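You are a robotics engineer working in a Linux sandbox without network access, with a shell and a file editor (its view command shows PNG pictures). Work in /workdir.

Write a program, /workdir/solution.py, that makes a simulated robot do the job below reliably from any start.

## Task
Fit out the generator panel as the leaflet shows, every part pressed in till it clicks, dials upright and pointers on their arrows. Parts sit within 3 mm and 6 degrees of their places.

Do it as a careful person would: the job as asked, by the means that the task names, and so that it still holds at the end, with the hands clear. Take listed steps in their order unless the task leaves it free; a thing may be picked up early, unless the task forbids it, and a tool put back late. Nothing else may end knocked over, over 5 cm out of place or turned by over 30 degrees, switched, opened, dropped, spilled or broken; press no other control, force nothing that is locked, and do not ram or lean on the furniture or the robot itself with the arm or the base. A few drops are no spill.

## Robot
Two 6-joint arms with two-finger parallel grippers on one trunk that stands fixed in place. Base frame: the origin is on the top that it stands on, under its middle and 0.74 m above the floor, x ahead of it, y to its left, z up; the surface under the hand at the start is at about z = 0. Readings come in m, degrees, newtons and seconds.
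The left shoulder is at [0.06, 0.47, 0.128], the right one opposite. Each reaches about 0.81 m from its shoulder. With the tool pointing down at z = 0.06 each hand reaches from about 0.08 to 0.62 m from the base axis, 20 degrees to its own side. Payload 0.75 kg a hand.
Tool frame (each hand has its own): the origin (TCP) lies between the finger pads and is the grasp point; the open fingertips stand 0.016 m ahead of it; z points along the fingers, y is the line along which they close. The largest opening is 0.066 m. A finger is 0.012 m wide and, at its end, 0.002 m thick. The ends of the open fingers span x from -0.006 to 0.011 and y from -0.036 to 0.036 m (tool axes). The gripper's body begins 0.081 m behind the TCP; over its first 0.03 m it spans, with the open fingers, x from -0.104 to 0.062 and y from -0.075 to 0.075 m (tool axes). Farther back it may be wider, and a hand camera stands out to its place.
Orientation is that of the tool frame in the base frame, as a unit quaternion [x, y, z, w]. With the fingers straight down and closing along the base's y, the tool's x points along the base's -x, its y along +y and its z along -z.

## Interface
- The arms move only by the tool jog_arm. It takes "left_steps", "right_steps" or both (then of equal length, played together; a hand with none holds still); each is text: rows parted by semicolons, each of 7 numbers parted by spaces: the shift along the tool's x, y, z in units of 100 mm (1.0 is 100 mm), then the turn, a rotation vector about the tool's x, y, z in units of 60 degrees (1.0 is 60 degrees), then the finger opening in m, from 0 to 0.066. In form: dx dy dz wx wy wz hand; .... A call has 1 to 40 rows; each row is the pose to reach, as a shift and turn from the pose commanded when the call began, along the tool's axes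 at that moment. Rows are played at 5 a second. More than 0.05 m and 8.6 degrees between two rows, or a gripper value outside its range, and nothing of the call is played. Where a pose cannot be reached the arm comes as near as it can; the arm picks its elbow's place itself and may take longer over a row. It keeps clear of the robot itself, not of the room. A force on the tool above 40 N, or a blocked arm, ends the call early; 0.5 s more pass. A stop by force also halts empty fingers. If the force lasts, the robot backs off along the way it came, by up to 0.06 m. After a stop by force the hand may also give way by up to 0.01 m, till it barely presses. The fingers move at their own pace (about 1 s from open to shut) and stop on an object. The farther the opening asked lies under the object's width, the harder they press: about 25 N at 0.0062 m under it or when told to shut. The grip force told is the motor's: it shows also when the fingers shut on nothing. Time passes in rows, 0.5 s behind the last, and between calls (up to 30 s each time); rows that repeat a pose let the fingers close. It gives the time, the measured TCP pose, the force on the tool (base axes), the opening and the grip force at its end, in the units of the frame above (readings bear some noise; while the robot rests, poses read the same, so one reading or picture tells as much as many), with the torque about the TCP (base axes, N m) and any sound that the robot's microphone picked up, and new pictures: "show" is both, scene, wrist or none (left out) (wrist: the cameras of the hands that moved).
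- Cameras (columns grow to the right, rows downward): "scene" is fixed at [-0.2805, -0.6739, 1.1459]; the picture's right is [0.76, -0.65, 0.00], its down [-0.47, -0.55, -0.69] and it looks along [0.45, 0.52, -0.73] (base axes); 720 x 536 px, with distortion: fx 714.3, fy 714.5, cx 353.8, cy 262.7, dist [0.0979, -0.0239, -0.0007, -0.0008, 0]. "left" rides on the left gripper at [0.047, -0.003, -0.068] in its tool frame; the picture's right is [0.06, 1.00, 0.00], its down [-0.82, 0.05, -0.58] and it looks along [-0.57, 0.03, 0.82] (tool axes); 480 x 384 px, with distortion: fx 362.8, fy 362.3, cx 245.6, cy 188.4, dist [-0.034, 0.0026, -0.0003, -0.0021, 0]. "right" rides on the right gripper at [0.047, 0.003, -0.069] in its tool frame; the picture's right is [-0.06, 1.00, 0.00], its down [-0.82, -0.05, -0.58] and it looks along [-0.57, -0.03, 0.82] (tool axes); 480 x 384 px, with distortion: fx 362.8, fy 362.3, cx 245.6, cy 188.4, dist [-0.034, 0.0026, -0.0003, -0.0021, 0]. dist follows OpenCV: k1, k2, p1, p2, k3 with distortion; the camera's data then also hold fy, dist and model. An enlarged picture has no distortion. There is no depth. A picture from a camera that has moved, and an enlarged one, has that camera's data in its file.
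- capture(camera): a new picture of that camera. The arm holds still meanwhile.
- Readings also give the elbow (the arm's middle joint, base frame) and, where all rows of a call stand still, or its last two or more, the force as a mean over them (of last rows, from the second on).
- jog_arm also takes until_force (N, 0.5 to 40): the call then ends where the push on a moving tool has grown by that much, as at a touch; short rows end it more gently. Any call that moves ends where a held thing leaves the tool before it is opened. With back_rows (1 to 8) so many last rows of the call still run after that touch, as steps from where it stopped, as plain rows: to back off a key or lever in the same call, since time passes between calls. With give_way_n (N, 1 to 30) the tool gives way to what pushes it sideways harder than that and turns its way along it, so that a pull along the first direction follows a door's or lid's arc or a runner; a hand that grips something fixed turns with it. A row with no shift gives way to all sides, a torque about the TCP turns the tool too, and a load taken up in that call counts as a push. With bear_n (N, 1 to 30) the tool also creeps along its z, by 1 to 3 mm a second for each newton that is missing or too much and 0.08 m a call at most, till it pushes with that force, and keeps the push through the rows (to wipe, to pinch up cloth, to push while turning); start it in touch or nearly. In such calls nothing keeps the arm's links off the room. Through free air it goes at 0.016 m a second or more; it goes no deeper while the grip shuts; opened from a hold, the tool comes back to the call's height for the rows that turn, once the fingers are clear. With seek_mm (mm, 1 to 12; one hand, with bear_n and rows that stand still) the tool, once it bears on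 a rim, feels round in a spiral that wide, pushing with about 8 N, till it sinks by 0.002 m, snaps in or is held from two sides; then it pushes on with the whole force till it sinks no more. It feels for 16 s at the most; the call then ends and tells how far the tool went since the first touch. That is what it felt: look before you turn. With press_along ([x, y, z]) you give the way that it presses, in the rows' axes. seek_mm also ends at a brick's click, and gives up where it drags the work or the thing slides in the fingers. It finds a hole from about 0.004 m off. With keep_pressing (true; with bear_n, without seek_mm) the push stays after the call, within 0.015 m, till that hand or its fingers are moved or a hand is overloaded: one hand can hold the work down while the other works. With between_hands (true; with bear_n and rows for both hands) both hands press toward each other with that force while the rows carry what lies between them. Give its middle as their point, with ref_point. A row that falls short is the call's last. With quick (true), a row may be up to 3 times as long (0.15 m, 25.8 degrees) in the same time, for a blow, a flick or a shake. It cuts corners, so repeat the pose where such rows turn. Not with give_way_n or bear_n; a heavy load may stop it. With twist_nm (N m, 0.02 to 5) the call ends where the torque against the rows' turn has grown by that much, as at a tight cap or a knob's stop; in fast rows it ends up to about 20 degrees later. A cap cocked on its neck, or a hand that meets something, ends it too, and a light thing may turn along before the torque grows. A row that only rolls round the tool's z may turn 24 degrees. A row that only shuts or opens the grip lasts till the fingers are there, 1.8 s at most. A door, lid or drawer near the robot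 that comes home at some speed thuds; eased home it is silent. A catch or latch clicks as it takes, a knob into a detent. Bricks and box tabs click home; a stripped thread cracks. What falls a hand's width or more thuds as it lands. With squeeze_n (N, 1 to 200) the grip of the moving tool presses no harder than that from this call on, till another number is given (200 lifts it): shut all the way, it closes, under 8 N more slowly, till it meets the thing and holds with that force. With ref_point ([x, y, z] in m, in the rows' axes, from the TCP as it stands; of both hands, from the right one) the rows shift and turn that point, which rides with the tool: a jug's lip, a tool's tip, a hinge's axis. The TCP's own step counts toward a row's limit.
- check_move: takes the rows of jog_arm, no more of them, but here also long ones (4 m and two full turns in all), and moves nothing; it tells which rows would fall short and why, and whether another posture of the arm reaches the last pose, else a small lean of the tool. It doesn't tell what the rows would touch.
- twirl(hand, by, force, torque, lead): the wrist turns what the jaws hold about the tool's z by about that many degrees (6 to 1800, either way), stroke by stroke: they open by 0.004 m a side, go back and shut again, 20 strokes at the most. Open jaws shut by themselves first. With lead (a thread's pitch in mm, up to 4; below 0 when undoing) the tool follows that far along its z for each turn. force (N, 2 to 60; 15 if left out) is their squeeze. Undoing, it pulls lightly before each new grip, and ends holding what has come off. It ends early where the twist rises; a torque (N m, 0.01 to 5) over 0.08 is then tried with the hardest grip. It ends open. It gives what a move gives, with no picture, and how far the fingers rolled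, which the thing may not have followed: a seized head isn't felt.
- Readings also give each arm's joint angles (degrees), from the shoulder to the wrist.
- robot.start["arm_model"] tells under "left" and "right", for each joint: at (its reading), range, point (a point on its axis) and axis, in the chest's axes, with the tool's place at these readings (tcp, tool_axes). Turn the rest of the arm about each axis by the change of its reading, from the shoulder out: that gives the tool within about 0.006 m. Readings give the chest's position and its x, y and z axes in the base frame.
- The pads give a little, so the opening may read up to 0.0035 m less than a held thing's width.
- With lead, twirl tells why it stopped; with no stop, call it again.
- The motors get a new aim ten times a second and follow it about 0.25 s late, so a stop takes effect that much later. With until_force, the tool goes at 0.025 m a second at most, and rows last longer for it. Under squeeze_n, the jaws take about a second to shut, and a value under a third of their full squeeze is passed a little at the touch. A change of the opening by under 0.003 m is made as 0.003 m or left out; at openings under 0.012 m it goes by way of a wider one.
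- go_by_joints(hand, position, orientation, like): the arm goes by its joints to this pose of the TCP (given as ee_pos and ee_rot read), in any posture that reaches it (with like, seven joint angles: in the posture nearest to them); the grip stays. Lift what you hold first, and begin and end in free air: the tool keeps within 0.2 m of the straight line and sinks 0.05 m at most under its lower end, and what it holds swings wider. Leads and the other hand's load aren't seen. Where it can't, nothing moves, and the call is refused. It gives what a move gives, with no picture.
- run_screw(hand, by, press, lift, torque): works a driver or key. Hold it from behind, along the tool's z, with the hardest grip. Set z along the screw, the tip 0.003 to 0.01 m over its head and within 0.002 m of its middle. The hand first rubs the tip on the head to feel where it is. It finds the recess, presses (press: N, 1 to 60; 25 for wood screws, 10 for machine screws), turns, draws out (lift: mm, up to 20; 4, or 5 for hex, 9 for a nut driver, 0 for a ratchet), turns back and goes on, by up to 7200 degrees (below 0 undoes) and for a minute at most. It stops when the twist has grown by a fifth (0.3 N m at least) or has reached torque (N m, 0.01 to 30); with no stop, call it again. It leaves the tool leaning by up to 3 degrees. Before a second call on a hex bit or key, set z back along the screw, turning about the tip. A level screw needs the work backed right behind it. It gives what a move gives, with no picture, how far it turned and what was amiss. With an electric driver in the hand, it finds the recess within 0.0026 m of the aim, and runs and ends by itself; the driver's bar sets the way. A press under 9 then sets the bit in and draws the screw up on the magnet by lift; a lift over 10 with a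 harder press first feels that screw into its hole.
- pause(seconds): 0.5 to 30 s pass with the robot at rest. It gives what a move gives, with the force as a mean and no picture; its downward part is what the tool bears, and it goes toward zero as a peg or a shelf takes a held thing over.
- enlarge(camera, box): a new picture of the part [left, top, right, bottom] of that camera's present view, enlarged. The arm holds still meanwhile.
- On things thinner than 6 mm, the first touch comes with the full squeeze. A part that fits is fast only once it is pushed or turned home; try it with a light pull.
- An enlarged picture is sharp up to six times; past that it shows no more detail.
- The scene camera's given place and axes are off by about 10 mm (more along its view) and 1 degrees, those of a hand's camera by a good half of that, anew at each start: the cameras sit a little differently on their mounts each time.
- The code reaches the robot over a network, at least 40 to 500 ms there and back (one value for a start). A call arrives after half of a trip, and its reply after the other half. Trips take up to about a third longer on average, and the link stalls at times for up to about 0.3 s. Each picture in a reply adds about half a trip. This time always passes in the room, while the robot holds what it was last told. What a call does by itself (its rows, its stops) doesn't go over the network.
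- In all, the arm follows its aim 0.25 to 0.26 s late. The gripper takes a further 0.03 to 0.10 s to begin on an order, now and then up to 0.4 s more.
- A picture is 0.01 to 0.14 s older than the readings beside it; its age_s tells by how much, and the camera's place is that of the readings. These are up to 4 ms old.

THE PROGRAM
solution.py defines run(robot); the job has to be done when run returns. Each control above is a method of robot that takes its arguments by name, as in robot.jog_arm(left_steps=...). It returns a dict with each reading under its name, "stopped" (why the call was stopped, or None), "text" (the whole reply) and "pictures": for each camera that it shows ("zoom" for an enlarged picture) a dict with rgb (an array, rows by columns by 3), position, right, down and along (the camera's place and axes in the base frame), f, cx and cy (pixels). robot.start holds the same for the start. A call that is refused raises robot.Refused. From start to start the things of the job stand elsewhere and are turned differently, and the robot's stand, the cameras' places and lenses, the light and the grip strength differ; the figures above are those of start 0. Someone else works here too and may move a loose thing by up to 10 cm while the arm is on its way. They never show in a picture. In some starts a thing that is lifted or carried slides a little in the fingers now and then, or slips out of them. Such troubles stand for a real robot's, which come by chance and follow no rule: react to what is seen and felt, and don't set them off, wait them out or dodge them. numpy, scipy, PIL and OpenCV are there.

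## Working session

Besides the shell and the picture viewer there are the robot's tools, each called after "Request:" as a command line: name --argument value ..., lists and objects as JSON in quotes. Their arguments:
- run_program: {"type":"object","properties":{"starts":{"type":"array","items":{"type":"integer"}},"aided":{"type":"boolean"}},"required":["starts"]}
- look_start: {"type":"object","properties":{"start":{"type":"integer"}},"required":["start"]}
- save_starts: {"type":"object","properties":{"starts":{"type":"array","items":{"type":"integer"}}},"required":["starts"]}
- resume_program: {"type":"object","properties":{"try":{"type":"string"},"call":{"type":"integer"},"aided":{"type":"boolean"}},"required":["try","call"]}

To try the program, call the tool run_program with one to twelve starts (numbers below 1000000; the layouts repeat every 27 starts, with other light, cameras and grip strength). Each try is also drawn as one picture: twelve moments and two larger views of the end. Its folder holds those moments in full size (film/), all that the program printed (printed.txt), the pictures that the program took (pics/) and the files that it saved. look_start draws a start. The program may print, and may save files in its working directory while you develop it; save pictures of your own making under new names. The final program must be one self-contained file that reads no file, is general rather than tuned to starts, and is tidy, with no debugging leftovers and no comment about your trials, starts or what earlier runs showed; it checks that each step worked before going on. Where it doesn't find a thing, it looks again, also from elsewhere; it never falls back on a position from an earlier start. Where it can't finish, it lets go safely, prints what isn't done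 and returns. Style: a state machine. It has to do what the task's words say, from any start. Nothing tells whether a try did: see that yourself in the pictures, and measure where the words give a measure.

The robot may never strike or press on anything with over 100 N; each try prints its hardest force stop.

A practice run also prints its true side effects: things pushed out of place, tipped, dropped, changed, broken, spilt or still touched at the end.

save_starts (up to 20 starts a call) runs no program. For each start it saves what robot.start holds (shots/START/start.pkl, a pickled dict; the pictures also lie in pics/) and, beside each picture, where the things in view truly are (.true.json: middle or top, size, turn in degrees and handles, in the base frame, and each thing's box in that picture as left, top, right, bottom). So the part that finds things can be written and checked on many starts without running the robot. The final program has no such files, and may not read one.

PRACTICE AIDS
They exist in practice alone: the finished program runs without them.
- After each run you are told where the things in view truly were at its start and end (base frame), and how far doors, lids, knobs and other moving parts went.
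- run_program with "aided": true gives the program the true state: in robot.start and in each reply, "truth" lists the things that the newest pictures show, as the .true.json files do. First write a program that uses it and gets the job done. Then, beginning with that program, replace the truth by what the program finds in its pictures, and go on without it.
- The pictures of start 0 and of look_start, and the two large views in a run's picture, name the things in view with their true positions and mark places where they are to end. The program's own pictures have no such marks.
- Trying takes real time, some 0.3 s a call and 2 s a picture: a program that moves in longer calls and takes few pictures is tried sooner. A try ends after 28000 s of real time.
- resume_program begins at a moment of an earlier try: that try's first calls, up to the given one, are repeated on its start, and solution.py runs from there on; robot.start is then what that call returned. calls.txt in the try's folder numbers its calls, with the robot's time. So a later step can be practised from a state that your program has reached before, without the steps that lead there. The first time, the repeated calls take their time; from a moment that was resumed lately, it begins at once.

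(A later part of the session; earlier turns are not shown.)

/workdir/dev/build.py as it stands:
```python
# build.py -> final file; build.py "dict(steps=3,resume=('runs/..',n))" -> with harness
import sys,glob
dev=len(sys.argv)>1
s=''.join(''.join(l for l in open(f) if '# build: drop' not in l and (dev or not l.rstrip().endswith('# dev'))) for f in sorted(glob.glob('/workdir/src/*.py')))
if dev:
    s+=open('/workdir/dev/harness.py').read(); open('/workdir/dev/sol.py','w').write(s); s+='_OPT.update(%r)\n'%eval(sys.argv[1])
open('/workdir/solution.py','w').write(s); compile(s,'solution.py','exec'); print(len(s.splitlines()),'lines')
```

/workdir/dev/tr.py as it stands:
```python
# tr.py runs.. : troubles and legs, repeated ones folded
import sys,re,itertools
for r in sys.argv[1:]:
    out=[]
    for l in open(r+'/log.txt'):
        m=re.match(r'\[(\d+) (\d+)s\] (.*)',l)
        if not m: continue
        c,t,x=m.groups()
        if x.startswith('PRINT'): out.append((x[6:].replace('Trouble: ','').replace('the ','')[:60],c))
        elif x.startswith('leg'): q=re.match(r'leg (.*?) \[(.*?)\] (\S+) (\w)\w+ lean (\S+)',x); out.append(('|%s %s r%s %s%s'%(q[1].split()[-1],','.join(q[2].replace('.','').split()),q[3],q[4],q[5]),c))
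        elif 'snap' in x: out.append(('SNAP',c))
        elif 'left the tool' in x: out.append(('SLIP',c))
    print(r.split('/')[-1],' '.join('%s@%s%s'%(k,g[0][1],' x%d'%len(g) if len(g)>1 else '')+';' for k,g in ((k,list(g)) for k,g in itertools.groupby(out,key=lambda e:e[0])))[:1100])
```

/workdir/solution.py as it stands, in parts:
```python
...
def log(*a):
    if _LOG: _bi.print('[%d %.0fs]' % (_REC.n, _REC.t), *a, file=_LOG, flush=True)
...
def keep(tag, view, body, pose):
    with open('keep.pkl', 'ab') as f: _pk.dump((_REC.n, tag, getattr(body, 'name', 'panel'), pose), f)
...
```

```bash
cd /workdir; sed -n 270,520p src/i_job.py
```

```text
        goal = held.pose @ frame(axes=turn(2, -askew)) @ inverse(held.hold)
        rest = self.foot()[2] - kind.seat
        if not self.has_clicked():
            arm.glide(goal)
            arm.glide(raised(goal, -rest), SLOW / 2)
            log('lowered %.1f' % ((self.foot()[2] - kind.seat) / MM))  # dev
        if not self.has_clicked() and self.foot()[2] > kind.seat + 6.5 * MM:
            raise Trouble(f'the {kind.name} sticks on its way into the socket')
        if not self.has_clicked() and not rolls:
            arm.press(PRESS_FORCES)
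        log('pressed', self.has_clicked(), 'short %.1f' % ((self.foot()[2] - kind.seat) / MM))  # dev
        self.step.last_place = self.socket_middle()
        self.let_go(TIGHT_ROOM + MM)
        return self.verify

    def verify(self):
        """See how the part stands in its socket, and go on only when it has clicked in."""
        bench, step, kind = self.bench, self.step, self.step.kind
        view = self.arm.look()
        pose, paint, share = self.measure_seat(view)
        offset = change_to(inverse(self.seen) @ pose, step.seat)
        log('verify', self.has_clicked(), 'paint %.2f share %.2f' % (paint, share), offset / doubt(1, 1))  # dev
        bench.forget(Sighting(kind, pose, 0))
        there = paint > .11
        straight = there and share > STRAIGHT
        worn_out = step.pushes == MOST_PUSHES
        if self.has_clicked() or straight and worn_out:
            if not self.has_clicked():
                print(f'No click was heard, but under the hardest push {step} looks home.')
            bench.panel.add(kind.solid, step.seat)
            bench.loose.remove(kind)
            self.next_step()
            return self.choose
        if straight and kind.face and abs(offset[5]) > min(2.5 + .5 * step.turns, 5) * DEG:
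            self.part, step.turns = Sighting(kind, pose, SURE), step.turns + 1
            return self.pick
        toppled = not straight and any(
            part.kind is kind and part.score > SURE and part.is_on_panel
            for part in bench.study(view)[0])
        if there and not toppled and not worn_out:
            return self.push
        raise Trouble(f'the {kind.name} is not home in its socket')

    def push(self):
        """Press the part home with the shut fingers."""
        bench, arm, step = self.bench, self.arm, self.step
        room, top = bench.room(), carry(self.seen @ step.seat, 2 * step.kind.middle)[0]
        headings = bearing(-arm.tool[:3, 0]) + HEADINGS[:, None]
        axes = tool_axes(headings, np.arange(-30, 31, 5) * DEG).reshape(-1, 3, 3)
        tools = frame(top - axes @ (PINCH + TIP * UP), axes)
        costs = (awkwardness(room, arm, raised(tools, 8 * MM), 0) + 30 * (1 + axes[:, 2, 2])
                 + arm.effort(arm.solve(tools)[0]))
        goal = tools[costs.argmin()]
        self.hover(room, goal)
        arm.set_grip(0)
        arm.home_in(goal, UP, (20, 12, 6, 2, -1))
        if arm.tool[2, 3] > goal[2, 3] + 10 * MM:
            raise Trouble(f'the {step.kind.name} stands on the rim of its socket')
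        arm.press(PRESS_FORCES + 4 * step.pushes, 1.5 * MM * step.pushes)
        step.pushes += 1
        log('pushed', self.has_clicked(), change_to(goal, arm.tool) / doubt(1, 1))  # dev
        arm.lift(HOVER)
        arm.set_grip(min(step.kind.width + FINGER_ROOM, WIDE_OPEN))
        return self.verify

    def recover(self):
        """Get the hand empty and clear, so that the step can begin again."""
        bench, arm, step = self.bench, self.arm, self.step
        if not self.prepared:
            return self.prepare
        if self.held and self.has_clicked():
            self.let_go(TIGHT_ROOM + MM)
            return self.verify
        if self.held and self.held.is_gripped():
            arm.lift(24 * MM)
            landing = self.planner(bench.room()).refuge(arm.side, arm.tool, self.held.hold)
            self.leg = self.leg._replace(landing=landing)
            return self.set_down
        dropped, self.held, arm.load = self.held, None, NO_LOAD
        arm.set_grip(max(arm.grip, arm.opening + 6 * MM))
        if dropped:
            step.last_place, step.search = arm.tool[:3, 3] * (1, 1, 0), None
            arm.grip = min(step.kind.width + FINGER_ROOM, WIDE_OPEN)
        arm.lift(np.clip(.13 - arm.tool[2, 3], 0, HOVER))
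        near = dropped and length((step.last_place - self.socket_middle())[:2]) < 25 * MM
        return self.verify if near and self.measure_seat(arm.look())[2] > STRAIGHT else self.choose

    def give_up(self):
        """Leave this step, and any that would cover it, undone."""
        failed = self.next_step()
        covering = [step for step in self.steps
                    if length(step.seat[:2, 3] - failed.seat[:2, 3]) < MM]
        self.undone += [failed] + covering
        self.steps = [step for step in self.steps if step not in covering]
        if self.held:
            outline = carry(self.held.pose, failed.kind.solid.rims[0])
            drop = min(self.bench.room().gap(outline).min(), outline[:, 2].min())
            self.arm.glide(raised(self.arm.tool, -drop))
            self.let_go(TIGHT_ROOM)
        return self.choose if self.prepared else None

    def finish(self):
        """Take the hand clear of the panel."""
        self.arm.grip = WIDE_OPEN
        self.bench.park(self.bench.room())
        if not self.undone:
            print('All parts are in.')

    # Helpers

    def has_clicked(self):
        return self.bench.clicks > self.clicks

    def next_step(self):
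        self.clicks, self.bench.upset = self.bench.clicks, {}
        return self.steps.pop(0)

    def socket_middle(self):
        """Where the middle of the part in work is when it is home."""
        return carry(self.bench.panel.pose @ self.step.seat, self.step.kind.middle)[0]

    def is_in_socket(self, part):
        off = part.middle - self.socket_middle()
        return length(off[:2]) < 3 * MM and off[2] < 6 * MM and rest_of(part.pose) == UPRIGHT

    def foot(self):
        """Where the held part's foot is, in the panel's frame."""
        return (inverse(self.seen) @ self.held.pose)[:3, 3]

    def candidate(self, near):
        """The most likely part of the kind in work; of several good ones, the nearest."""
        parts = [part for part in self.bench.parts() if part.kind is self.step.kind]
        return max(parts, default=None, key=lambda part: part.score + (
            0 if near is None else np.exp(-length((part.middle - near)[:2]) / .06)))

    def planner(self, room):
        """A planner whose choices vary the more, the more has gone wrong in this step."""
        bench, step = self.bench, self.step
        return Planner(bench.arms, room, step.kind, bench.panel, bench.panel.pose @ step.seat,
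                       bench.free_spots(room, step.kind),
                       lambda count: bench.dice.random(count) * (.1 + step.troubles))

    def hover(self, room, tool, ways=HOVER_SHARES * UP, whole=None):
        """Go to the first free pose of those that lie these ways from the given one."""
        arm = self.arm
        joints, margins = arm.solve(frame(HOVER * np.array(ways)) @ tool)
        gaps = room.clearance(arm.side, joints, arm.grip, arm.load)
        self.bench.go(whole or room, joints[np.argmax(np.minimum(gaps, 3 * MM) + (margins > 0))])

    def let_go(self, spare):
        self.arm.set_grip(self.leg.width + spare)
        self.held, self.arm.load = None, NO_LOAD
        self.arm.lift(HOVER + 10 * MM)

    def confirm(self, view, part, camera_is_low):
        """The part's pose as seen from just over it."""
        kind, pivot = part.kind, carry(part.pose, part.kind.pinch)[0]
        turns = kind.solid.square or rest_of(part.pose) == LYING
        angles = np.arange(-9, 10, 3) * DEG if turns else [0]
        _, pose, shift = view.best_shift(kind.solid, swung(part.pose, pivot, turn(2, angles)), 11)
        pose, _, share = view.fit(kind.solid, view.shifted(pose, pivot, shift),
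                                  doubt((2, 2, .6), (.1, .1, 4 if turns else .1)), (4, 3, 2, 2),
                                  prior=part.pose)
        finder = Finder(view, self.arm.table, self.bench.panel)
        paint = finder.paint_score(kind, pose)
        log('confirm', 'share %.2f paint %.2f' % (share, paint), change_to(pose, part.pose) / doubt(1, 1))  # dev
        keep('confirm', view, kind, pose)  # dev
        if share < .4 or paint < (.08 if camera_is_low else .18):
            raise Trouble(f'the {kind.name} does not show where it was')
        if finder.is_reversed(kind, pose):
            raise Trouble(f'the {kind.name} lies the other way round')
        return pose

    def landing_pose(self, room):
        """The tool's pose that rests the held part on its spot, as squarely as room allows."""
        arm, landing, hold = self.arm, self.leg.landing, self.held.hold
        askew = swing(landing.axes @ hold[:3, 2], landing.axis)
        for share in (1, .8, .6, .3, 0):
            axes = Rotation.from_rotvec(share * askew).as_matrix() @ landing.axes
            tool = frame(landing.spot - axes @ PINCH, axes)
            tips = carry(tool, FINGER_BALLS[:5, :3])[:, 2].min() - 2 * MM
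            lowest = carry(tool @ hold, self.held.kind.solid.rims[0])[:, 2].min()
            tool = raised(tool, -min(lowest, tips))
            joints, margin = arm.solve(tool)
            if margin > 0 and room.clearance(arm.side, joints, self.leg.width + FINGER_ROOM) > 0:
                break
        return tool

    def socket_pose(self, height):
        """The tool's pose that has the held part's foot so high over its place on the panel."""
        hold = self.held.hold
        axes = aligned(self.seen[:3, :3].T @ self.leg.landing.axes @ hold[:3, :3], 2, UP)
        place = np.r_[self.step.seat[:2, 3], height]
        return self.seen @ frame(place, np.eye(3) if self.step.kind.face else axes) @ inverse(hold)

    def align(self, afresh=False, strict=True):
        """Measure the held part and the panel in one picture. Tells whether the panel showed."""
        view, held, kind = self.arm.look(), self.held, self.step.kind
        known = held.follow(view) and (kind.face is None or held.read_face(view))
        if strict and not known:
            raise Trouble(f'the {kind.name} does not show as it should in the fingers')
        view.cover(carry(held.pose, kind.solid.rims[0]), 3)
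        leeway = (doubt(2, .5), WIDE_SEARCH) if afresh else (doubt(.7, .2), WIDE_SEARCH[2:])
        pose, _, share = view.fit(self.bench.panel, self.seen, *leeway)
        log('panel', 'share %.2f' % share, change_to(pose, self.seen) / doubt(1, 1))  # dev
        keep('panel', view, self.bench.panel, pose)  # dev
        if share > .5:
            self.seen = pose
        return share > .5

    def enter(self, offset, radius):
        """Lower the part into its socket, stirring if it sticks. Tells whether it went in."""
        arm, kind = self.arm, self.step.kind
        mouth = offset @ self.socket_pose(kind.mouth)
        for gap in (8, 4.5, 2):
            arm.glide(raised(mouth, gap * MM), correction=.8)
        miss = arm.make_up(raised(mouth, 2 * MM), 3 * MM)
        log('at mouth', miss / MM)  # dev
        if length(miss[:2]) > 3 * MM or miss[2] < -4.5 * MM:
            return False
        arm.glide(raised(mouth, -DIP), SLOW / 3, correction=.5)
        log('dipped %.1f' % ((kind.mouth - self.foot()[2]) / MM), change_to(raised(mouth, -DIP), arm.tool) / doubt(1, 1))  # dev
        if self.foot()[2] > kind.mouth - DIP + 2 * MM:
            arm.stir(raised(mouth, -DIP), radius)
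            log('sought %.1f' % ((kind.mouth - self.foot()[2]) / MM))  # dev
        self.align(strict=False)
        off, upright = self.foot() - self.step.seat[:3, 3], self.held.pose[:3, 2] @ self.seen[:3, 2]
        log('entered %.1f' % ((kind.mouth - self.foot()[2]) / MM), off / MM, 'tilt %.1f' % (np.arccos(upright) / DEG))  # dev
        return self.has_clicked() or (self.foot()[2] < kind.mouth - .6 * DIP
                                      and length(off[:2]) < 3 * MM and upright > np.cos(5 * DEG))

    def measure_seat(self, view):
        """The pose of the part in its socket, and how well its paints and its edges show there."""
        panel, step, kind = self.bench.panel, self.step, self.step.kind
        finder, clear = Finder(view, self.arm.table, panel), view.clear.copy()
        view.cover(carry(panel.pose @ step.seat, kind.solid.rims[0]), 8)
        pose, _, share = view.fit(panel, panel.pose, doubt(2, .5), WIDE_SEARCH)
        self.seen, view.clear = pose if share > .5 else panel.pose, clear
        pose, _, share = view.fit(kind.solid, self.seen @ step.seat, doubt((1, 1, 1.5), 1))
        if kind.face:
            pose = kind.oriented(view, pose, ((180, 6), (4, .5)))[0]
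        keep('seat', view, kind, pose)  # dev
        return pose, finder.paint_score(kind, pose), share


def run(robot):
    job = Job(robot)
    job.run(job.prepare)
```

```bash
cd /workdir; sed -n 150,443p src/d_parts.py
```

```text
    """How much every colour, in steps of 4, looks like each paint."""
    def split(colours):
        top = colours.max(-1, keepdims=True) + 10
        return (colours + 10) / top, np.log(top[..., 0])

    tints, levels = split(np.float32(np.moveaxis(np.mgrid[2:256:4, 2:256:4, 2:256:4], 0, -1)))
    likeness = []
    for paint, colour in PAINTS.items():
        (tint, level), (off, down, up) = split(np.array(colour)), LEEWAY.get(paint, BRIGHT_LEEWAY)
        misfit = ((length(tints - tint) / off) ** 2
                  + ((levels - level) / np.where(levels < level, down, up)) ** 2)
        likeness.append((255 * np.exp(-misfit / 2)).astype(np.uint8))
    return np.stack(likeness, -1)


class Sighting:
    """A part at rest somewhere, and how well a picture bore that out (0 to 1)."""

    def __init__(self, kind, pose, score):
        self.kind, self.pose, self.score = kind, pose, score
        self.middle = carry(pose, kind.middle)[0]
        self.outline = carry(pose, kind.solid.rims[0])
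        self.is_on_panel = self.middle[2] > PANEL_TOP

    def overlaps(self, other, margin=0.):
        least = .46 * (self.kind.width + other.kind.width)
        return length(self.middle - other.middle) < least + margin

    def agrees_with(self, other):
        leeway = (12 if self.is_on_panel else 30) * DEG
        return (self.kind is other.kind and length(self.middle - other.middle) < 8 * MM
                and self.pose[:3, 2] @ other.pose[:3, 2] > np.cos(leeway))


class Finder:
    """Finds parts in one view.

    `table` is the table's colour as that camera shows it. `upset` holds the kinds of which a
    part may have fallen, each with the odds that it lies at an unusual tilt.
    """

    def __init__(self, view, table, panel, upset=()):
        self.view, self.panel, self.upset = view, panel, dict(upset)
        self.colours = view.rgb * np.float32(PAINTS['table'] / table)
        blurred = cv2.GaussianBlur(self.colours, (0, 0), 1.2)
        slope = np.hypot(cv2.Sobel(blurred, -1, 1, 0), cv2.Sobel(blurred, -1, 0, 1)).max(2) / 8
        lit, shaded, top = (self.liken(blurred)[..., PAINT_NUMBER[paint]] > 40
                            for paint in ('table', 'shade', 'panel'))
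        on_panel = view.hull(carry(panel.pose, panel.corners))
        lit, smooth = np.where(on_panel, top, lit), (slope < 2.2) * view.clear
        plain = opened(smooth * lit, 7) | opened(smooth * (lit | (shaded > on_panel)), 15)
        patches = cv2.connectedComponents(plain, connectivity=4)[1]
        sizes = np.bincount(patches.ravel(), lit.ravel())
        self.bare = plain * (sizes > (45 * MM * view.focal / view.eye[2]) ** 2)[patches]
        self.ground = (lit | top * cv2.dilate(view.hull(panel.box()), disc(9))
                       | shaded * cv2.dilate(self.bare, disc(9))).astype(np.float32)
        self.likeness = self.liken(self.colours)
        self.likeness[self.bare > 0] //= 3
        for points in [carry(panel.pose, rim) for rim in panel.rims] + panel.bodies():
            self.likeness[view.hull(points) > 0] //= 2

    @staticmethod
    def liken(colours):
        return paint_table()[tuple(np.moveaxis(np.clip(colours // 4, 0, 63).astype(int), -1, 0))]

    def skin(self, kind, poses):
        """The patches of the part at these poses, and the area of each that shows."""
        toward = (self.view.eye - carry(poses, kind.middle)) @ poses[..., :3, :3]
        outlooks = (toward[..., 0, :] @ OUTLOOKS.T).argmax(-1)
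        return carry(poses, kind.solid.skin[0]), kind.solid.areas[outlooks]

    def likeness_at(self, kind, points):
        """How much each patch looks like its paint, and whether it is in view."""
        pixels = self.view.project(points)
        column, row = np.moveaxis(
            np.clip(pixels + .5, 0, np.array(self.ground.shape[::-1]) - 1).astype(int), -1, 0)
        return self.likeness[row, column, kind.solid.skin[2]] / 255, self.view.sees(pixels)

    def paint_score(self, kind, poses):
        """How well each paint that should show does show."""
        points, areas = self.skin(kind, poses)
        (likeness, in_view), paints = self.likeness_at(kind, points), kind.solid.skin[2]
        seen, members = areas * in_view, paints[:, None] == np.unique(paints)
        totals = seen @ members + 1e-12
        means = (seen * likeness) @ members / totals
        weights = totals ** .7 / (totals ** .7).sum(-1, keepdims=True)
        showing = np.minimum(1, seen.sum(-1) / areas.sum(-1) + .2)
        return ((means + .03) ** weights).prod(-1) * showing ** 2

    def odds(self, kind, poses):
        """A discount on poses in which the part is not at its usual tilt."""
        rise = poses[..., 2, 2]
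        usual = np.select([np.abs(rise - np.cos(kind.tilts[0])) < .1, rise > .99], [1, .9])
        return np.maximum(usual, self.upset.get(kind, LOW_ODDS))

    def free_share(self, pixels):
        """The share of bare table or panel at these pixels."""
        seen = self.view.sees(pixels)
        return sample(self.ground, pixels)[seen].sum() / (seen.sum() + 1)

    def score(self, kind, pose):
        """The product of how well the paints, the edges and the surroundings bear the part out."""
        _, pixels, normals = self.view.trace(kind.solid, pose)
        hull = cv2.convexHull(np.float32(self.view.project(carry(pose, kind.solid.rims[0]))))[:, 0]
        outer = np.array([cv2.pointPolygonTest(hull, pixel, True) < 1 for pixel in pixels.tolist()])
        if outer.sum() < 8:
            return 0.
        edges = np.average(self.view.agreement(pixels, normals), weights=1 + 2 * outer)
        halo = pixels[outer] + unit(pixels[outer] - hull.mean(0)) * (
            3 * MM * self.view.focal / length(pose[:3, 3] - self.view.eye))
        in_view = min(1, self.view.sees(hull).mean() + .15)
        return (np.sqrt(self.paint_score(kind, pose)) * edges * (.2 + .8 * self.free_share(halo))
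                * in_view * self.odds(kind, pose))

    def is_reversed(self, kind, pose):
        """Whether this is a bulb that lies the other way round, which its outline does not tell.

        Of its ends only the glass one is yellow, and from the side the glass is the paler half.
        """
        toward = unit((self.view.eye - carry(pose, kind.middle)[0]) @ pose[:3, :3])
        end_on = abs(toward[2]) > .6
        if end_on:
            points = 2 * MM * circle(8) + 2 * kind.middle * (toward[2] > 0)
        else:
            flank = turn(2, bearing(toward) + np.arange(-60, 61, 10) * DEG)[..., 0]
            heights = np.add.outer((2.5, 14), np.linspace(0, 7, 6)) * MM
            points = heights[..., None, None] * UP + kind.solid.radius * flank
        pixels = self.view.project(carry(pose, points))
        if kind is not BULB or not self.view.sees(pixels).all():
            return False
        colours = sample(self.colours, pixels) / PAINTS['table']
        if end_on:
            red, _, blue = np.median(colours, 0)
            return (red > 1.35 * blue) != (toward[2] > 0)
        base, glass = np.quantile(colours.mean(-1), .25, (1, 2))
        return glass < base

    def settle(self, kind, pose):
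        """Slide and turn the part on its ground till it lies where the picture shows it."""
        view, pivot = self.view, carry(pose, kind.pinch)[0]
        turns = kind.solid.square or abs(pose[2, 2]) < .999
        poses = swung(pose, pivot, turn(2, np.arange(-30, 31, 5) * DEG if turns else [0]))
        reach = int(np.clip(4.5 * MM * view.focal / length(pivot - view.eye), 4, 11))
        _, pose, shift = view.best_shift(kind.solid, poses, reach)
        pose = frame(view.meet(view.project(pivot) + shift, pivot[2]) - pivot) @ pose
        leeway = doubt((4, 4, .5), (.01, .01, 4 if turns else .01))
        pose = view.fit(kind.solid, pose, leeway, (2, 2, 2))[0]
        if self.is_reversed(kind, pose):
            pose = pose @ frame(2 * kind.middle, turn(0, np.pi))
        return self.sighting(kind, pose)

    def sighting(self, kind, pose):
        """The sighting of a part at this pose, turned as its face shows."""
        score = self.score(kind, pose)
        if kind.face and pose[2, 2] > .8 and score > LIKELY:
            pose, likeness = kind.oriented(self.view, pose)
            score *= min(1, .3 + likeness)
        return Sighting(kind, pose, score)

    def cocked(self, kind, x, y, half, square):
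        """The best sighting of a part that leans in any way in this hole of the panel.

        Of many random poses, those breed that match the paints, lie low and clear the hole's rim.
        """
        mouth, back = self.panel.pose @ frame((x * MM, y * MM, 0)), frame(-kind.middle)
        dice = np.random.default_rng(0)
        poses = frame(dice.normal(.7 * kind.middle, 4 * MM, (2000, 3)), Rotation.from_euler(
            'zyz', dice.uniform(0, (360, 100, 360), (2000, 3)), degrees=True).as_matrix())
        for spread, count in ((1, 80), (.75, 66), (.55, 50), (0, 40)):
            points, areas = self.skin(kind, mouth @ poses @ back)
            likeness, in_view = self.likeness_at(kind, points)
            likeness = (areas * in_view * (points[..., 2] > PANEL_TOP) * (likeness - .3)).sum(1)
            rims = carry(poses @ back, kind.solid.rims[0]) / MM
            outside = np.linalg.norm(rims[..., :2], np.inf if square else 2, -1) - half
            clash = np.minimum(outside, -rims[..., 2]).max(1)
            costs = clash ** 2 / 100 + 5 * poses[:, 2, 3] - likeness / areas.sum(1).mean()
            best = poses[costs.argsort()[:count]]
            young = np.repeat(best, 400 // count, 0)
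            changes = dice.normal(0, spread * doubt(3, 10), (len(young), 6))
            poses = np.vstack([best, nudged(young, changes)])
        tries = [self.view.best_shift(kind.solid, pose[None], 6) for pose in mouth @ best @ back]
        fits = [self.view.fit(kind.solid, self.view.shifted(pose, pose[:3, 3], shift), doubt(4, 8),
                              (6, 4, 3, 2, 2))[0]
                for _, pose, shift in sorted(tries, key=lambda entry: -entry[0])[:10]]
        return self.sighting(kind, max(fits, key=lambda pose: self.score(kind, pose)))

    def snags(self, kind, found):
        """The open holes in view that such a part may be stuck in, and where else it half shows."""
        fitted = [pose[:2, 3] / MM for _, pose in self.panel.fitted]
        for x, y, half, square in HOLES:
            mouth = carry(self.panel.pose, np.array([x, y, 0]) * MM)[0]
            if (half * MM > kind.solid.r[1] and self.view.sees(self.view.project(mouth))
                    and all(length(place - (x, y)) > 1 for place in fitted)):
                yield x, y, half, square
        for part in best_of(found):
            if part.kind is kind and part.is_on_panel and LIKELY / 2 < part.score < SURE:
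                yield *carry(inverse(self.panel.pose), part.middle)[0, :2] / MM, 0, False

    def blobs(self, region):
        """Patches of one paint, or of anything but table: the paint's numbers, middle and area."""
        masks = [(list(PAINT_NUMBER.values()), self.bare == 0)]
        masks += [([PAINT_NUMBER[paint]], self.likeness[..., PAINT_NUMBER[paint]] > 90)
                  for paint in ('black', 'white', 'red', 'orange', 'yellow', 'green', 'blue')]
        bridge = 2 * int(5 * MM * self.view.focal / self.view.eye[2]) + 1
        for paints, mask in masks:
            mask = cv2.morphologyEx(opened(mask * region, 3), cv2.MORPH_CLOSE, disc(bridge))
            for contour in cv2.findContours(mask, cv2.RETR_LIST, cv2.CHAIN_APPROX_SIMPLE)[0]:
                moments = cv2.moments(contour)
                area = moments['m00']
                if area > 25 and cv2.contourArea(contour, True) < 0:
                    yield paints, np.array([moments['m10'], moments['m01']]) / area, area

    def guesses(self, kind, paints, pixel, area, ground):
        """Scored poses at which the part's patches of these paints would make the blob."""
        place = self.view.meet(pixel, ground + kind.middle[2]) * (1, 1, 0) + ground * UP
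        poses = kind.resting(place, kind.attitudes)
        points, areas = self.skin(kind, poses)
        areas = areas * np.isin(kind.solid.skin[2], paints) + 1e-12
        middles = np.einsum('np,npk->nk', areas, points) / areas.sum(1)[:, None]
        poses = frame(self.view.meet(pixel, middles[:, 2:]) - middles) @ poses
        ratio = np.maximum(areas.sum(1) / area, area / areas.sum(1))
        scores = self.paint_score(kind, poses) / np.sqrt(ratio) * np.sqrt(self.odds(kind, poses))
        return zip(scores, itertools.repeat(kind), poses)

    def explain(self, kinds, region):
        """Sightings of these kinds that may account for the blobs in this region of the picture."""
        view = self.view
        for paints, pixel, size in self.blobs(region):
            ground = PANEL_TOP * self.panel.covers(view.meet(pixel, PANEL_TOP + 10 * MM))
            scale = length(view.meet(pixel, ground + 15 * MM) - view.eye) / view.focal
            area = size * scale ** 2 / length(view.rays(pixel)) ** 3
            ring = pixel + circle(24)[:, :2] * (np.sqrt(area / np.pi) + 12 * MM) / scale
            if not (6 * MM) ** 2 < area < (80 * MM) ** 2 or self.free_share(ring) < .3:
                continue
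            guesses = [guess for kind in kinds if np.isin(kind.solid.skin[2], paints).any()
                       for guess in self.guesses(kind, paints, pixel, area, ground)]
            tried = []
            for score, kind, pose in sorted(guesses, key=lambda guess: -guess[0]):
                if score < .25 or len(tried) == 5:
                    break
                if not any(kind is other and pose[:3, 2] @ axis > .8 for other, axis in tried):
                    tried.append((kind, pose[:3, 2]))
                    yield self.settle(kind, pose)

    def find(self, kinds, expected=()):
        """Sightings of these kinds, on the table or on the panel; rivals for one thing included."""
        found = [self.settle(part.kind, part.pose) for part in expected
                 if part.kind in kinds and self.view.sees(self.view.project(part.middle))]
        found += self.explain(kinds, self.view.clear)
        for kind in self.upset:
            others = sum(self.view.hull(part.outline) for part in found
                         if part.kind is not kind and part.score > SURE)
            found += self.explain([kind], self.view.clear * (others == 0))
            found += [self.cocked(kind, *snag) for snag in self.snags(kind, found)]
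        found = best_of(sighting for sighting in found if sighting.score > LIKELY)
        return [part for rank, part in enumerate(found)
                if not any(self.hidden(part, better.outline) and not better.overlaps(part)
                           for better in found[:rank])]

    def hidden(self, part, points):
        """Whether the part's middle shows within the convex body round the points."""
        return sample(self.view.hull(points), self.view.project(part.middle)) > 0

    def doubt_of(self, part):
        """The factor by which to lower the score of an earlier sighting that was not repeated."""
        pixels = self.view.project(part.outline)
        if sample(self.bare, pixels, cv2.BORDER_CONSTANT).mean() > .8:
            return 0
        in_view = self.view.sees(pixels).all() and unit(self.view.eye - part.middle)[2] > .8
        return .8 if in_view and not self.hidden(part, self.panel.box()) else 1


def best_of(sightings):
    """The best sighting of each kind at each place."""
    kept = []
    for sighting in sorted(sightings, key=lambda sighting: -sighting.score):
        if not any(other.kind is sighting.kind and other.overlaps(sighting) for other in kept):
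            kept.append(sighting)
    return kept


def share_out(sightings, kinds):
    """The sightings that together best account for these parts, with one part to a thing."""
    things = []
    for sighting in sorted(sightings, key=lambda sighting: -sighting.score):
        rivals = next((rivals for rivals in things if rivals[0].overlaps(sighting)), None)
        if rivals is None:
            things.append(rivals := [])
        rivals.append(sighting)
    table = [[next((rival for rival in rivals if rival.kind is kind), None) for rivals in things]
             for kind in kinds]
    gains = np.array([[entry.score ** 2 if entry else 0 for entry in row] for row in table])
    pairs = zip(*linear_sum_assignment(gains.reshape(len(kinds), len(things)), maximize=True))
    return [table[row][column] for row, column in pairs if table[row][column]]
```

```bash
cd /workdir; sed -n 1,100p src/e_room.py; cat dev/kept.py | head -60; python3 dev/tr.py runs/039_start34 | cut -c1-220 | head -60
```

```text
from d_parts import *  # build: drop


# ---------------------------------------------------------------------- room

# The map of heights over the table: its cells' places, and the levels at which gaps are kept.
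CELL = 2.5 * MM
CORNER = np.array([-.16, -.72])
PLACES = np.stack(np.broadcast_arrays(CORNER[0] + CELL * np.arange(400)[:, None],
                                      CORNER[1] + CELL * np.arange(600), 0.), -1).astype(np.float32)
LEVELS = np.r_[0:156:4, 156:420:12] * MM
FARTHEST = 70 * MM  # the greatest gap that is told
CLUTTER_TOP = 80 * MM  # the height assumed wherever no bare table has been seen
BOARDS_FROM, BOARD_SLOPE, BOARD_TOP = .46, 1.95, .275  # a leaning leaflet's least x and its shape

# Balls that make up the hand: x, y, z in the tool frame and radius, in mm. A finger's lie along
# its edges, at several distances from its tip, with y from its pad. The body's include a margin.
FINGER_BALLS = np.array([
    (3.7 + across * (4 + widening * back), 1 + thickening * back, 16 - back, 1.2 + .06 * back)
    for back in (1, 8, 16, 25, 34, 43, 53, 65) for across, widening, thickening in (
        (-1, .31, .14), (1, .31, .14), (-1, .14, .38), (0, 0, .38), (1, .14, .38))]) * MM
BODY_BALLS = np.array(
    [(x, y, z, 7) for x, z in ((-12, -74), (21, -74), (29, -91)) for y in range(-72, 73, 16)]
    + [(-12, y, -95, 7) for y in (-73, 73)]
    + [(x, y, z, 7) for x, z in ((-102, -95), (-114, -116), (-76, -106), (-76, -130))
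       for y in (-19, 19)]
    + [(51, 0, -76, 14), (-15, 0, -115, 36), (-6, 0, -160, 42), (0, 0, -200, 46)]) * MM
FOREARM_RADIUS = 45 * MM
NO_LOAD = np.zeros((0, 4))


@functools.cache
def mounts():
    """The heights of the robot's own feet and post."""
    heights = np.where(length(PLACES[..., :2]) < 52 * MM, .05, 0)
    heights[length(PLACES[..., :2]) < 36 * MM] = LEVELS[-1]
    for shoulder in SHOULDER.values():
        away = PLACES[..., :2] - shoulder[:2]
        heights[(away[..., 0] < 0) & (np.abs(away[..., 1]) < .055)] = .08
        heights[length(away) < .105] = .156
    return heights


def cells(points):
    """The map's row and column at each point."""
    index = ((points[..., :2] - CORNER) / CELL + .5).astype(int)
    return tuple(np.clip(index[..., k], 0, PLACES.shape[k] - 1) for k in (0, 1))


def stamp(heights, points):
    """Raise the map under the convex body round these points to its top."""
    mask = np.zeros(heights.shape, np.uint8)
    cv2.fillConvexPoly(mask, cv2.convexHull(np.stack(cells(points)[::-1], -1).astype(np.int32)), 1)
    np.maximum(heights, mask * points[:, 2].max(), out=heights)


class Clutter:
    """The heights of the things that are not the job's, carved out by the sight of bare table."""

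    def __init__(self):
        self.upper_bound = np.full(PLACES.shape[:2], CLUTTER_TOP, np.float32)
        self.seen, self.paper = np.zeros((2, *PLACES.shape[:2]), bool)

    def carve(self, view, bare, white):
        """Take in where the view shows bare table, and where something white."""
        def mapped(mask, level):
            grid = np.c_[(0, CELL, 0), (CELL, 0, 0), np.r_[CORNER, level] - view.eye]
            return cv2.warpPerspective(np.uint8(mask), camera @ grid, PLACES.shape[1::-1],
                                       flags=cv2.INTER_NEAREST | cv2.WARP_INVERSE_MAP) > 0

        camera = np.c_[np.eye(3, 2) * view.focal, np.r_[view.centre, 1]] @ view.pose[:3, :3].T
        self.seen |= mapped(view.clear, 0)
        self.paper |= mapped(white * view.clear, 0)
        for level in np.arange(0, CLUTTER_TOP, 8 * MM):
            free = mapped(bare, level)
            self.upper_bound[free] = np.minimum(self.upper_bound[free], level)

    def heights(self):
        """The map of heights. What is large, far and white or unseen is a leaning leaflet."""
        taken = np.uint8(self.upper_bound > 0)
        paper = taken * (self.paper | ~self.seen)
        paper = cv2.dilate(cv2.morphologyEx(paper, cv2.MORPH_CLOSE, np.ones((31, 31))), disc(7))
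        boards = opened(taken * paper, (13, 25)) * (PLACES[..., 0] > BOARDS_FROM)
        behind = np.maximum.accumulate(boards, axis=0).cumsum(0) * CELL
        things = self.upper_bound * opened(taken * (behind == 0), 3)
        heights = np.maximum(things, np.minimum(behind * BOARD_SLOPE, BOARD_TOP))
        return np.maximum(cv2.dilate(heights, disc(3)), mounts())


class Room:
    """Tells how far places and arms are from what stands on the table."""

    def __init__(self, heights):
        flat = [cv2.distanceTransform(np.uint8(heights < level + .5 * MM), cv2.DIST_L2, 5)
                for level in LEVELS]
        flat = [np.clip((layer - .5) * np.float32(CELL), 0, FARTHEST) ** 2 for layer in flat]
        self.gaps = np.empty((len(LEVELS),) + heights.shape, np.uint8)
        for k, level in enumerate(LEVELS):
            nearest = flat[k].copy()
            for under in range(k):
# kept.py run n1 n2 ... -> v/m.jpg : views with the fitted models
import sys; sys.path[:0]=['/workdir/dev']
from sol import *; from sol import _states,_load; from io_ import *; from draw import *; from mont import mont
from builtins import print
np.set_printoptions(suppress=True,precision=2,linewidth=200)
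KINDS={k.name:k for k,_ in KIT}
def kept(run):
    f=open(run+'/keep.pkl','rb'); L=[]
    try:
        while 1: L.append(pickle.load(f))
    except EOFError: pass
    return L
class Run:
    def __init__(s,run):
        s.run=run; s.K=kept(run); V=[e for e in s.K if e[1]=='view']; P=sorted(glob.glob(run+'/pics/*_zoom.png'),key=lambda p:int(p.split('/')[-1].split('_')[0]))[-len(V):]
        s.V={e[0]:(p,e[2],*e[3]) for e,p in zip(V,P)}; s.S=list(_states(run))
    def view(s,n):
        p,side,pose,tool,opening,table=s.V[n]; v=View(pic(p),pose)
        for h in Fingers(opening).hulls: v.cover(carry(tool,h),3)
        v.table,v.tool,v.side=table,tool,side; return v
    def job(s,n): return _load([e for e in s.S if e[0]<=n][-1][2])
    def draw(s,n,k=1.5,marks=True):
        v=s.view(n); im=img(v,k)
        for e in s.K:
            if e[0]==n and e[1]!='view' and marks: dots(im,v,s.job(n).bench.panel if e[2]=='panel' else KINDS[e[2]].solid,e[3],k,(0,255,255) if e[2]=='panel' else (0,0,255))
        return im
if __name__=='__main__':
    R=Run(sys.argv[1]); ns=list(map(int,sys.argv[2:])); c=2 if len(ns)<5 else 3; w=720 if c==2 else 480
    cv2.imwrite('/workdir/v/m.jpg',mont([R.draw(n,w/480) for n in ns],c,w,int(w*.8),ns),[cv2.IMWRITE_JPEG_QUALITY,90])
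039_start34 |meter 91,330,19 r1.0 l20@102; SNAP@128; |gauge 563,-196,16 r1.0 r10@136; |gauge 289,-89,20 r1.0 l10@158; SLIP@171; left arm was halted: stopped in row 15 (left hand): held thi@172; |gauge 501,-167,22 r0.12 r
```

```bash
cd /workdir; cp -r src src_039; python3 dev/build.py && python3 dev/lint.py; grep -c "# dev\|log(\|keep(\|checkpoint" solution.py; grep -n "open(\|pickle\|np.load\|imread" solution.py; sed -n 1,45p solution.py; tail -5 solution.py; df -h /workdir | tail -1; free -m
```

```text
2369 lines
1
"""Fits out the generator panel with two arms, guided by the cameras on their hands.

The arms first learn their own errors on the panel, and survey the table. Then each part is taken
in the leaflet's order, stood up or handed on by way of the table where need be, lined up with its
socket by sight, and pressed in till its click is heard. `Job`, at the end, is the state machine.

Lengths are in metres and angles in radians, unless a table says millimetres.
"""
import collections
import functools
import itertools

import cv2
import numpy as np
from scipy.optimize import least_squares, linear_sum_assignment
from scipy.spatial.transform import Rotation

MM = 0.001
DEG = np.pi / 180
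UP = np.array([0, 0, 1.])


class Trouble(Exception):
    """A step did not work; the message tells what was seen or felt."""


# ------------------------------------------------------------------ geometry

def turn(axis, angle):
    """Rotation matrices about the coordinate axis 0, 1 or 2."""
    angle = np.asarray(angle, float)
    i, j = (axis + 1) % 3, (axis + 2) % 3
    matrix = np.zeros(angle.shape + (3, 3))
    matrix[..., axis, axis] = 1
    matrix[..., i, i] = matrix[..., j, j] = np.cos(angle)
    matrix[..., j, i] = np.sin(angle)
    matrix[..., i, j] = -np.sin(angle)
    return matrix


def frame(place=(0, 0, 0), axes=np.eye(3)):
    """Poses as 4 x 4 matrices."""
    place = np.asarray(place, float)
    pose = np.zeros(np.broadcast_shapes(place.shape[:-1], axes.shape[:-2]) + (4, 4))
    pose[..., :3, :3], pose[..., :3, 3], pose[..., 3, 3] = axes, place, 1


def run(robot):
    job = Job(robot)
    job.run(job.prepare)
/dev/vda        252G  8.0G   74G  10% /
               total        used        free      shared  buff/cache   available
Mem:            3987         427        3183          13         647        3559
Swap:              0           0           0
```

```bash
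cd /workdir; grep -n "# dev\|log(\|keep(\|checkpoint" solution.py; md5sum solution.py; cp solution.py dev/final_040.py
```

```text
742:        return (colours + 10) / top, np.log(top[..., 0])
91aa61f3932f60772d837912bd92b4a7  solution.py
```

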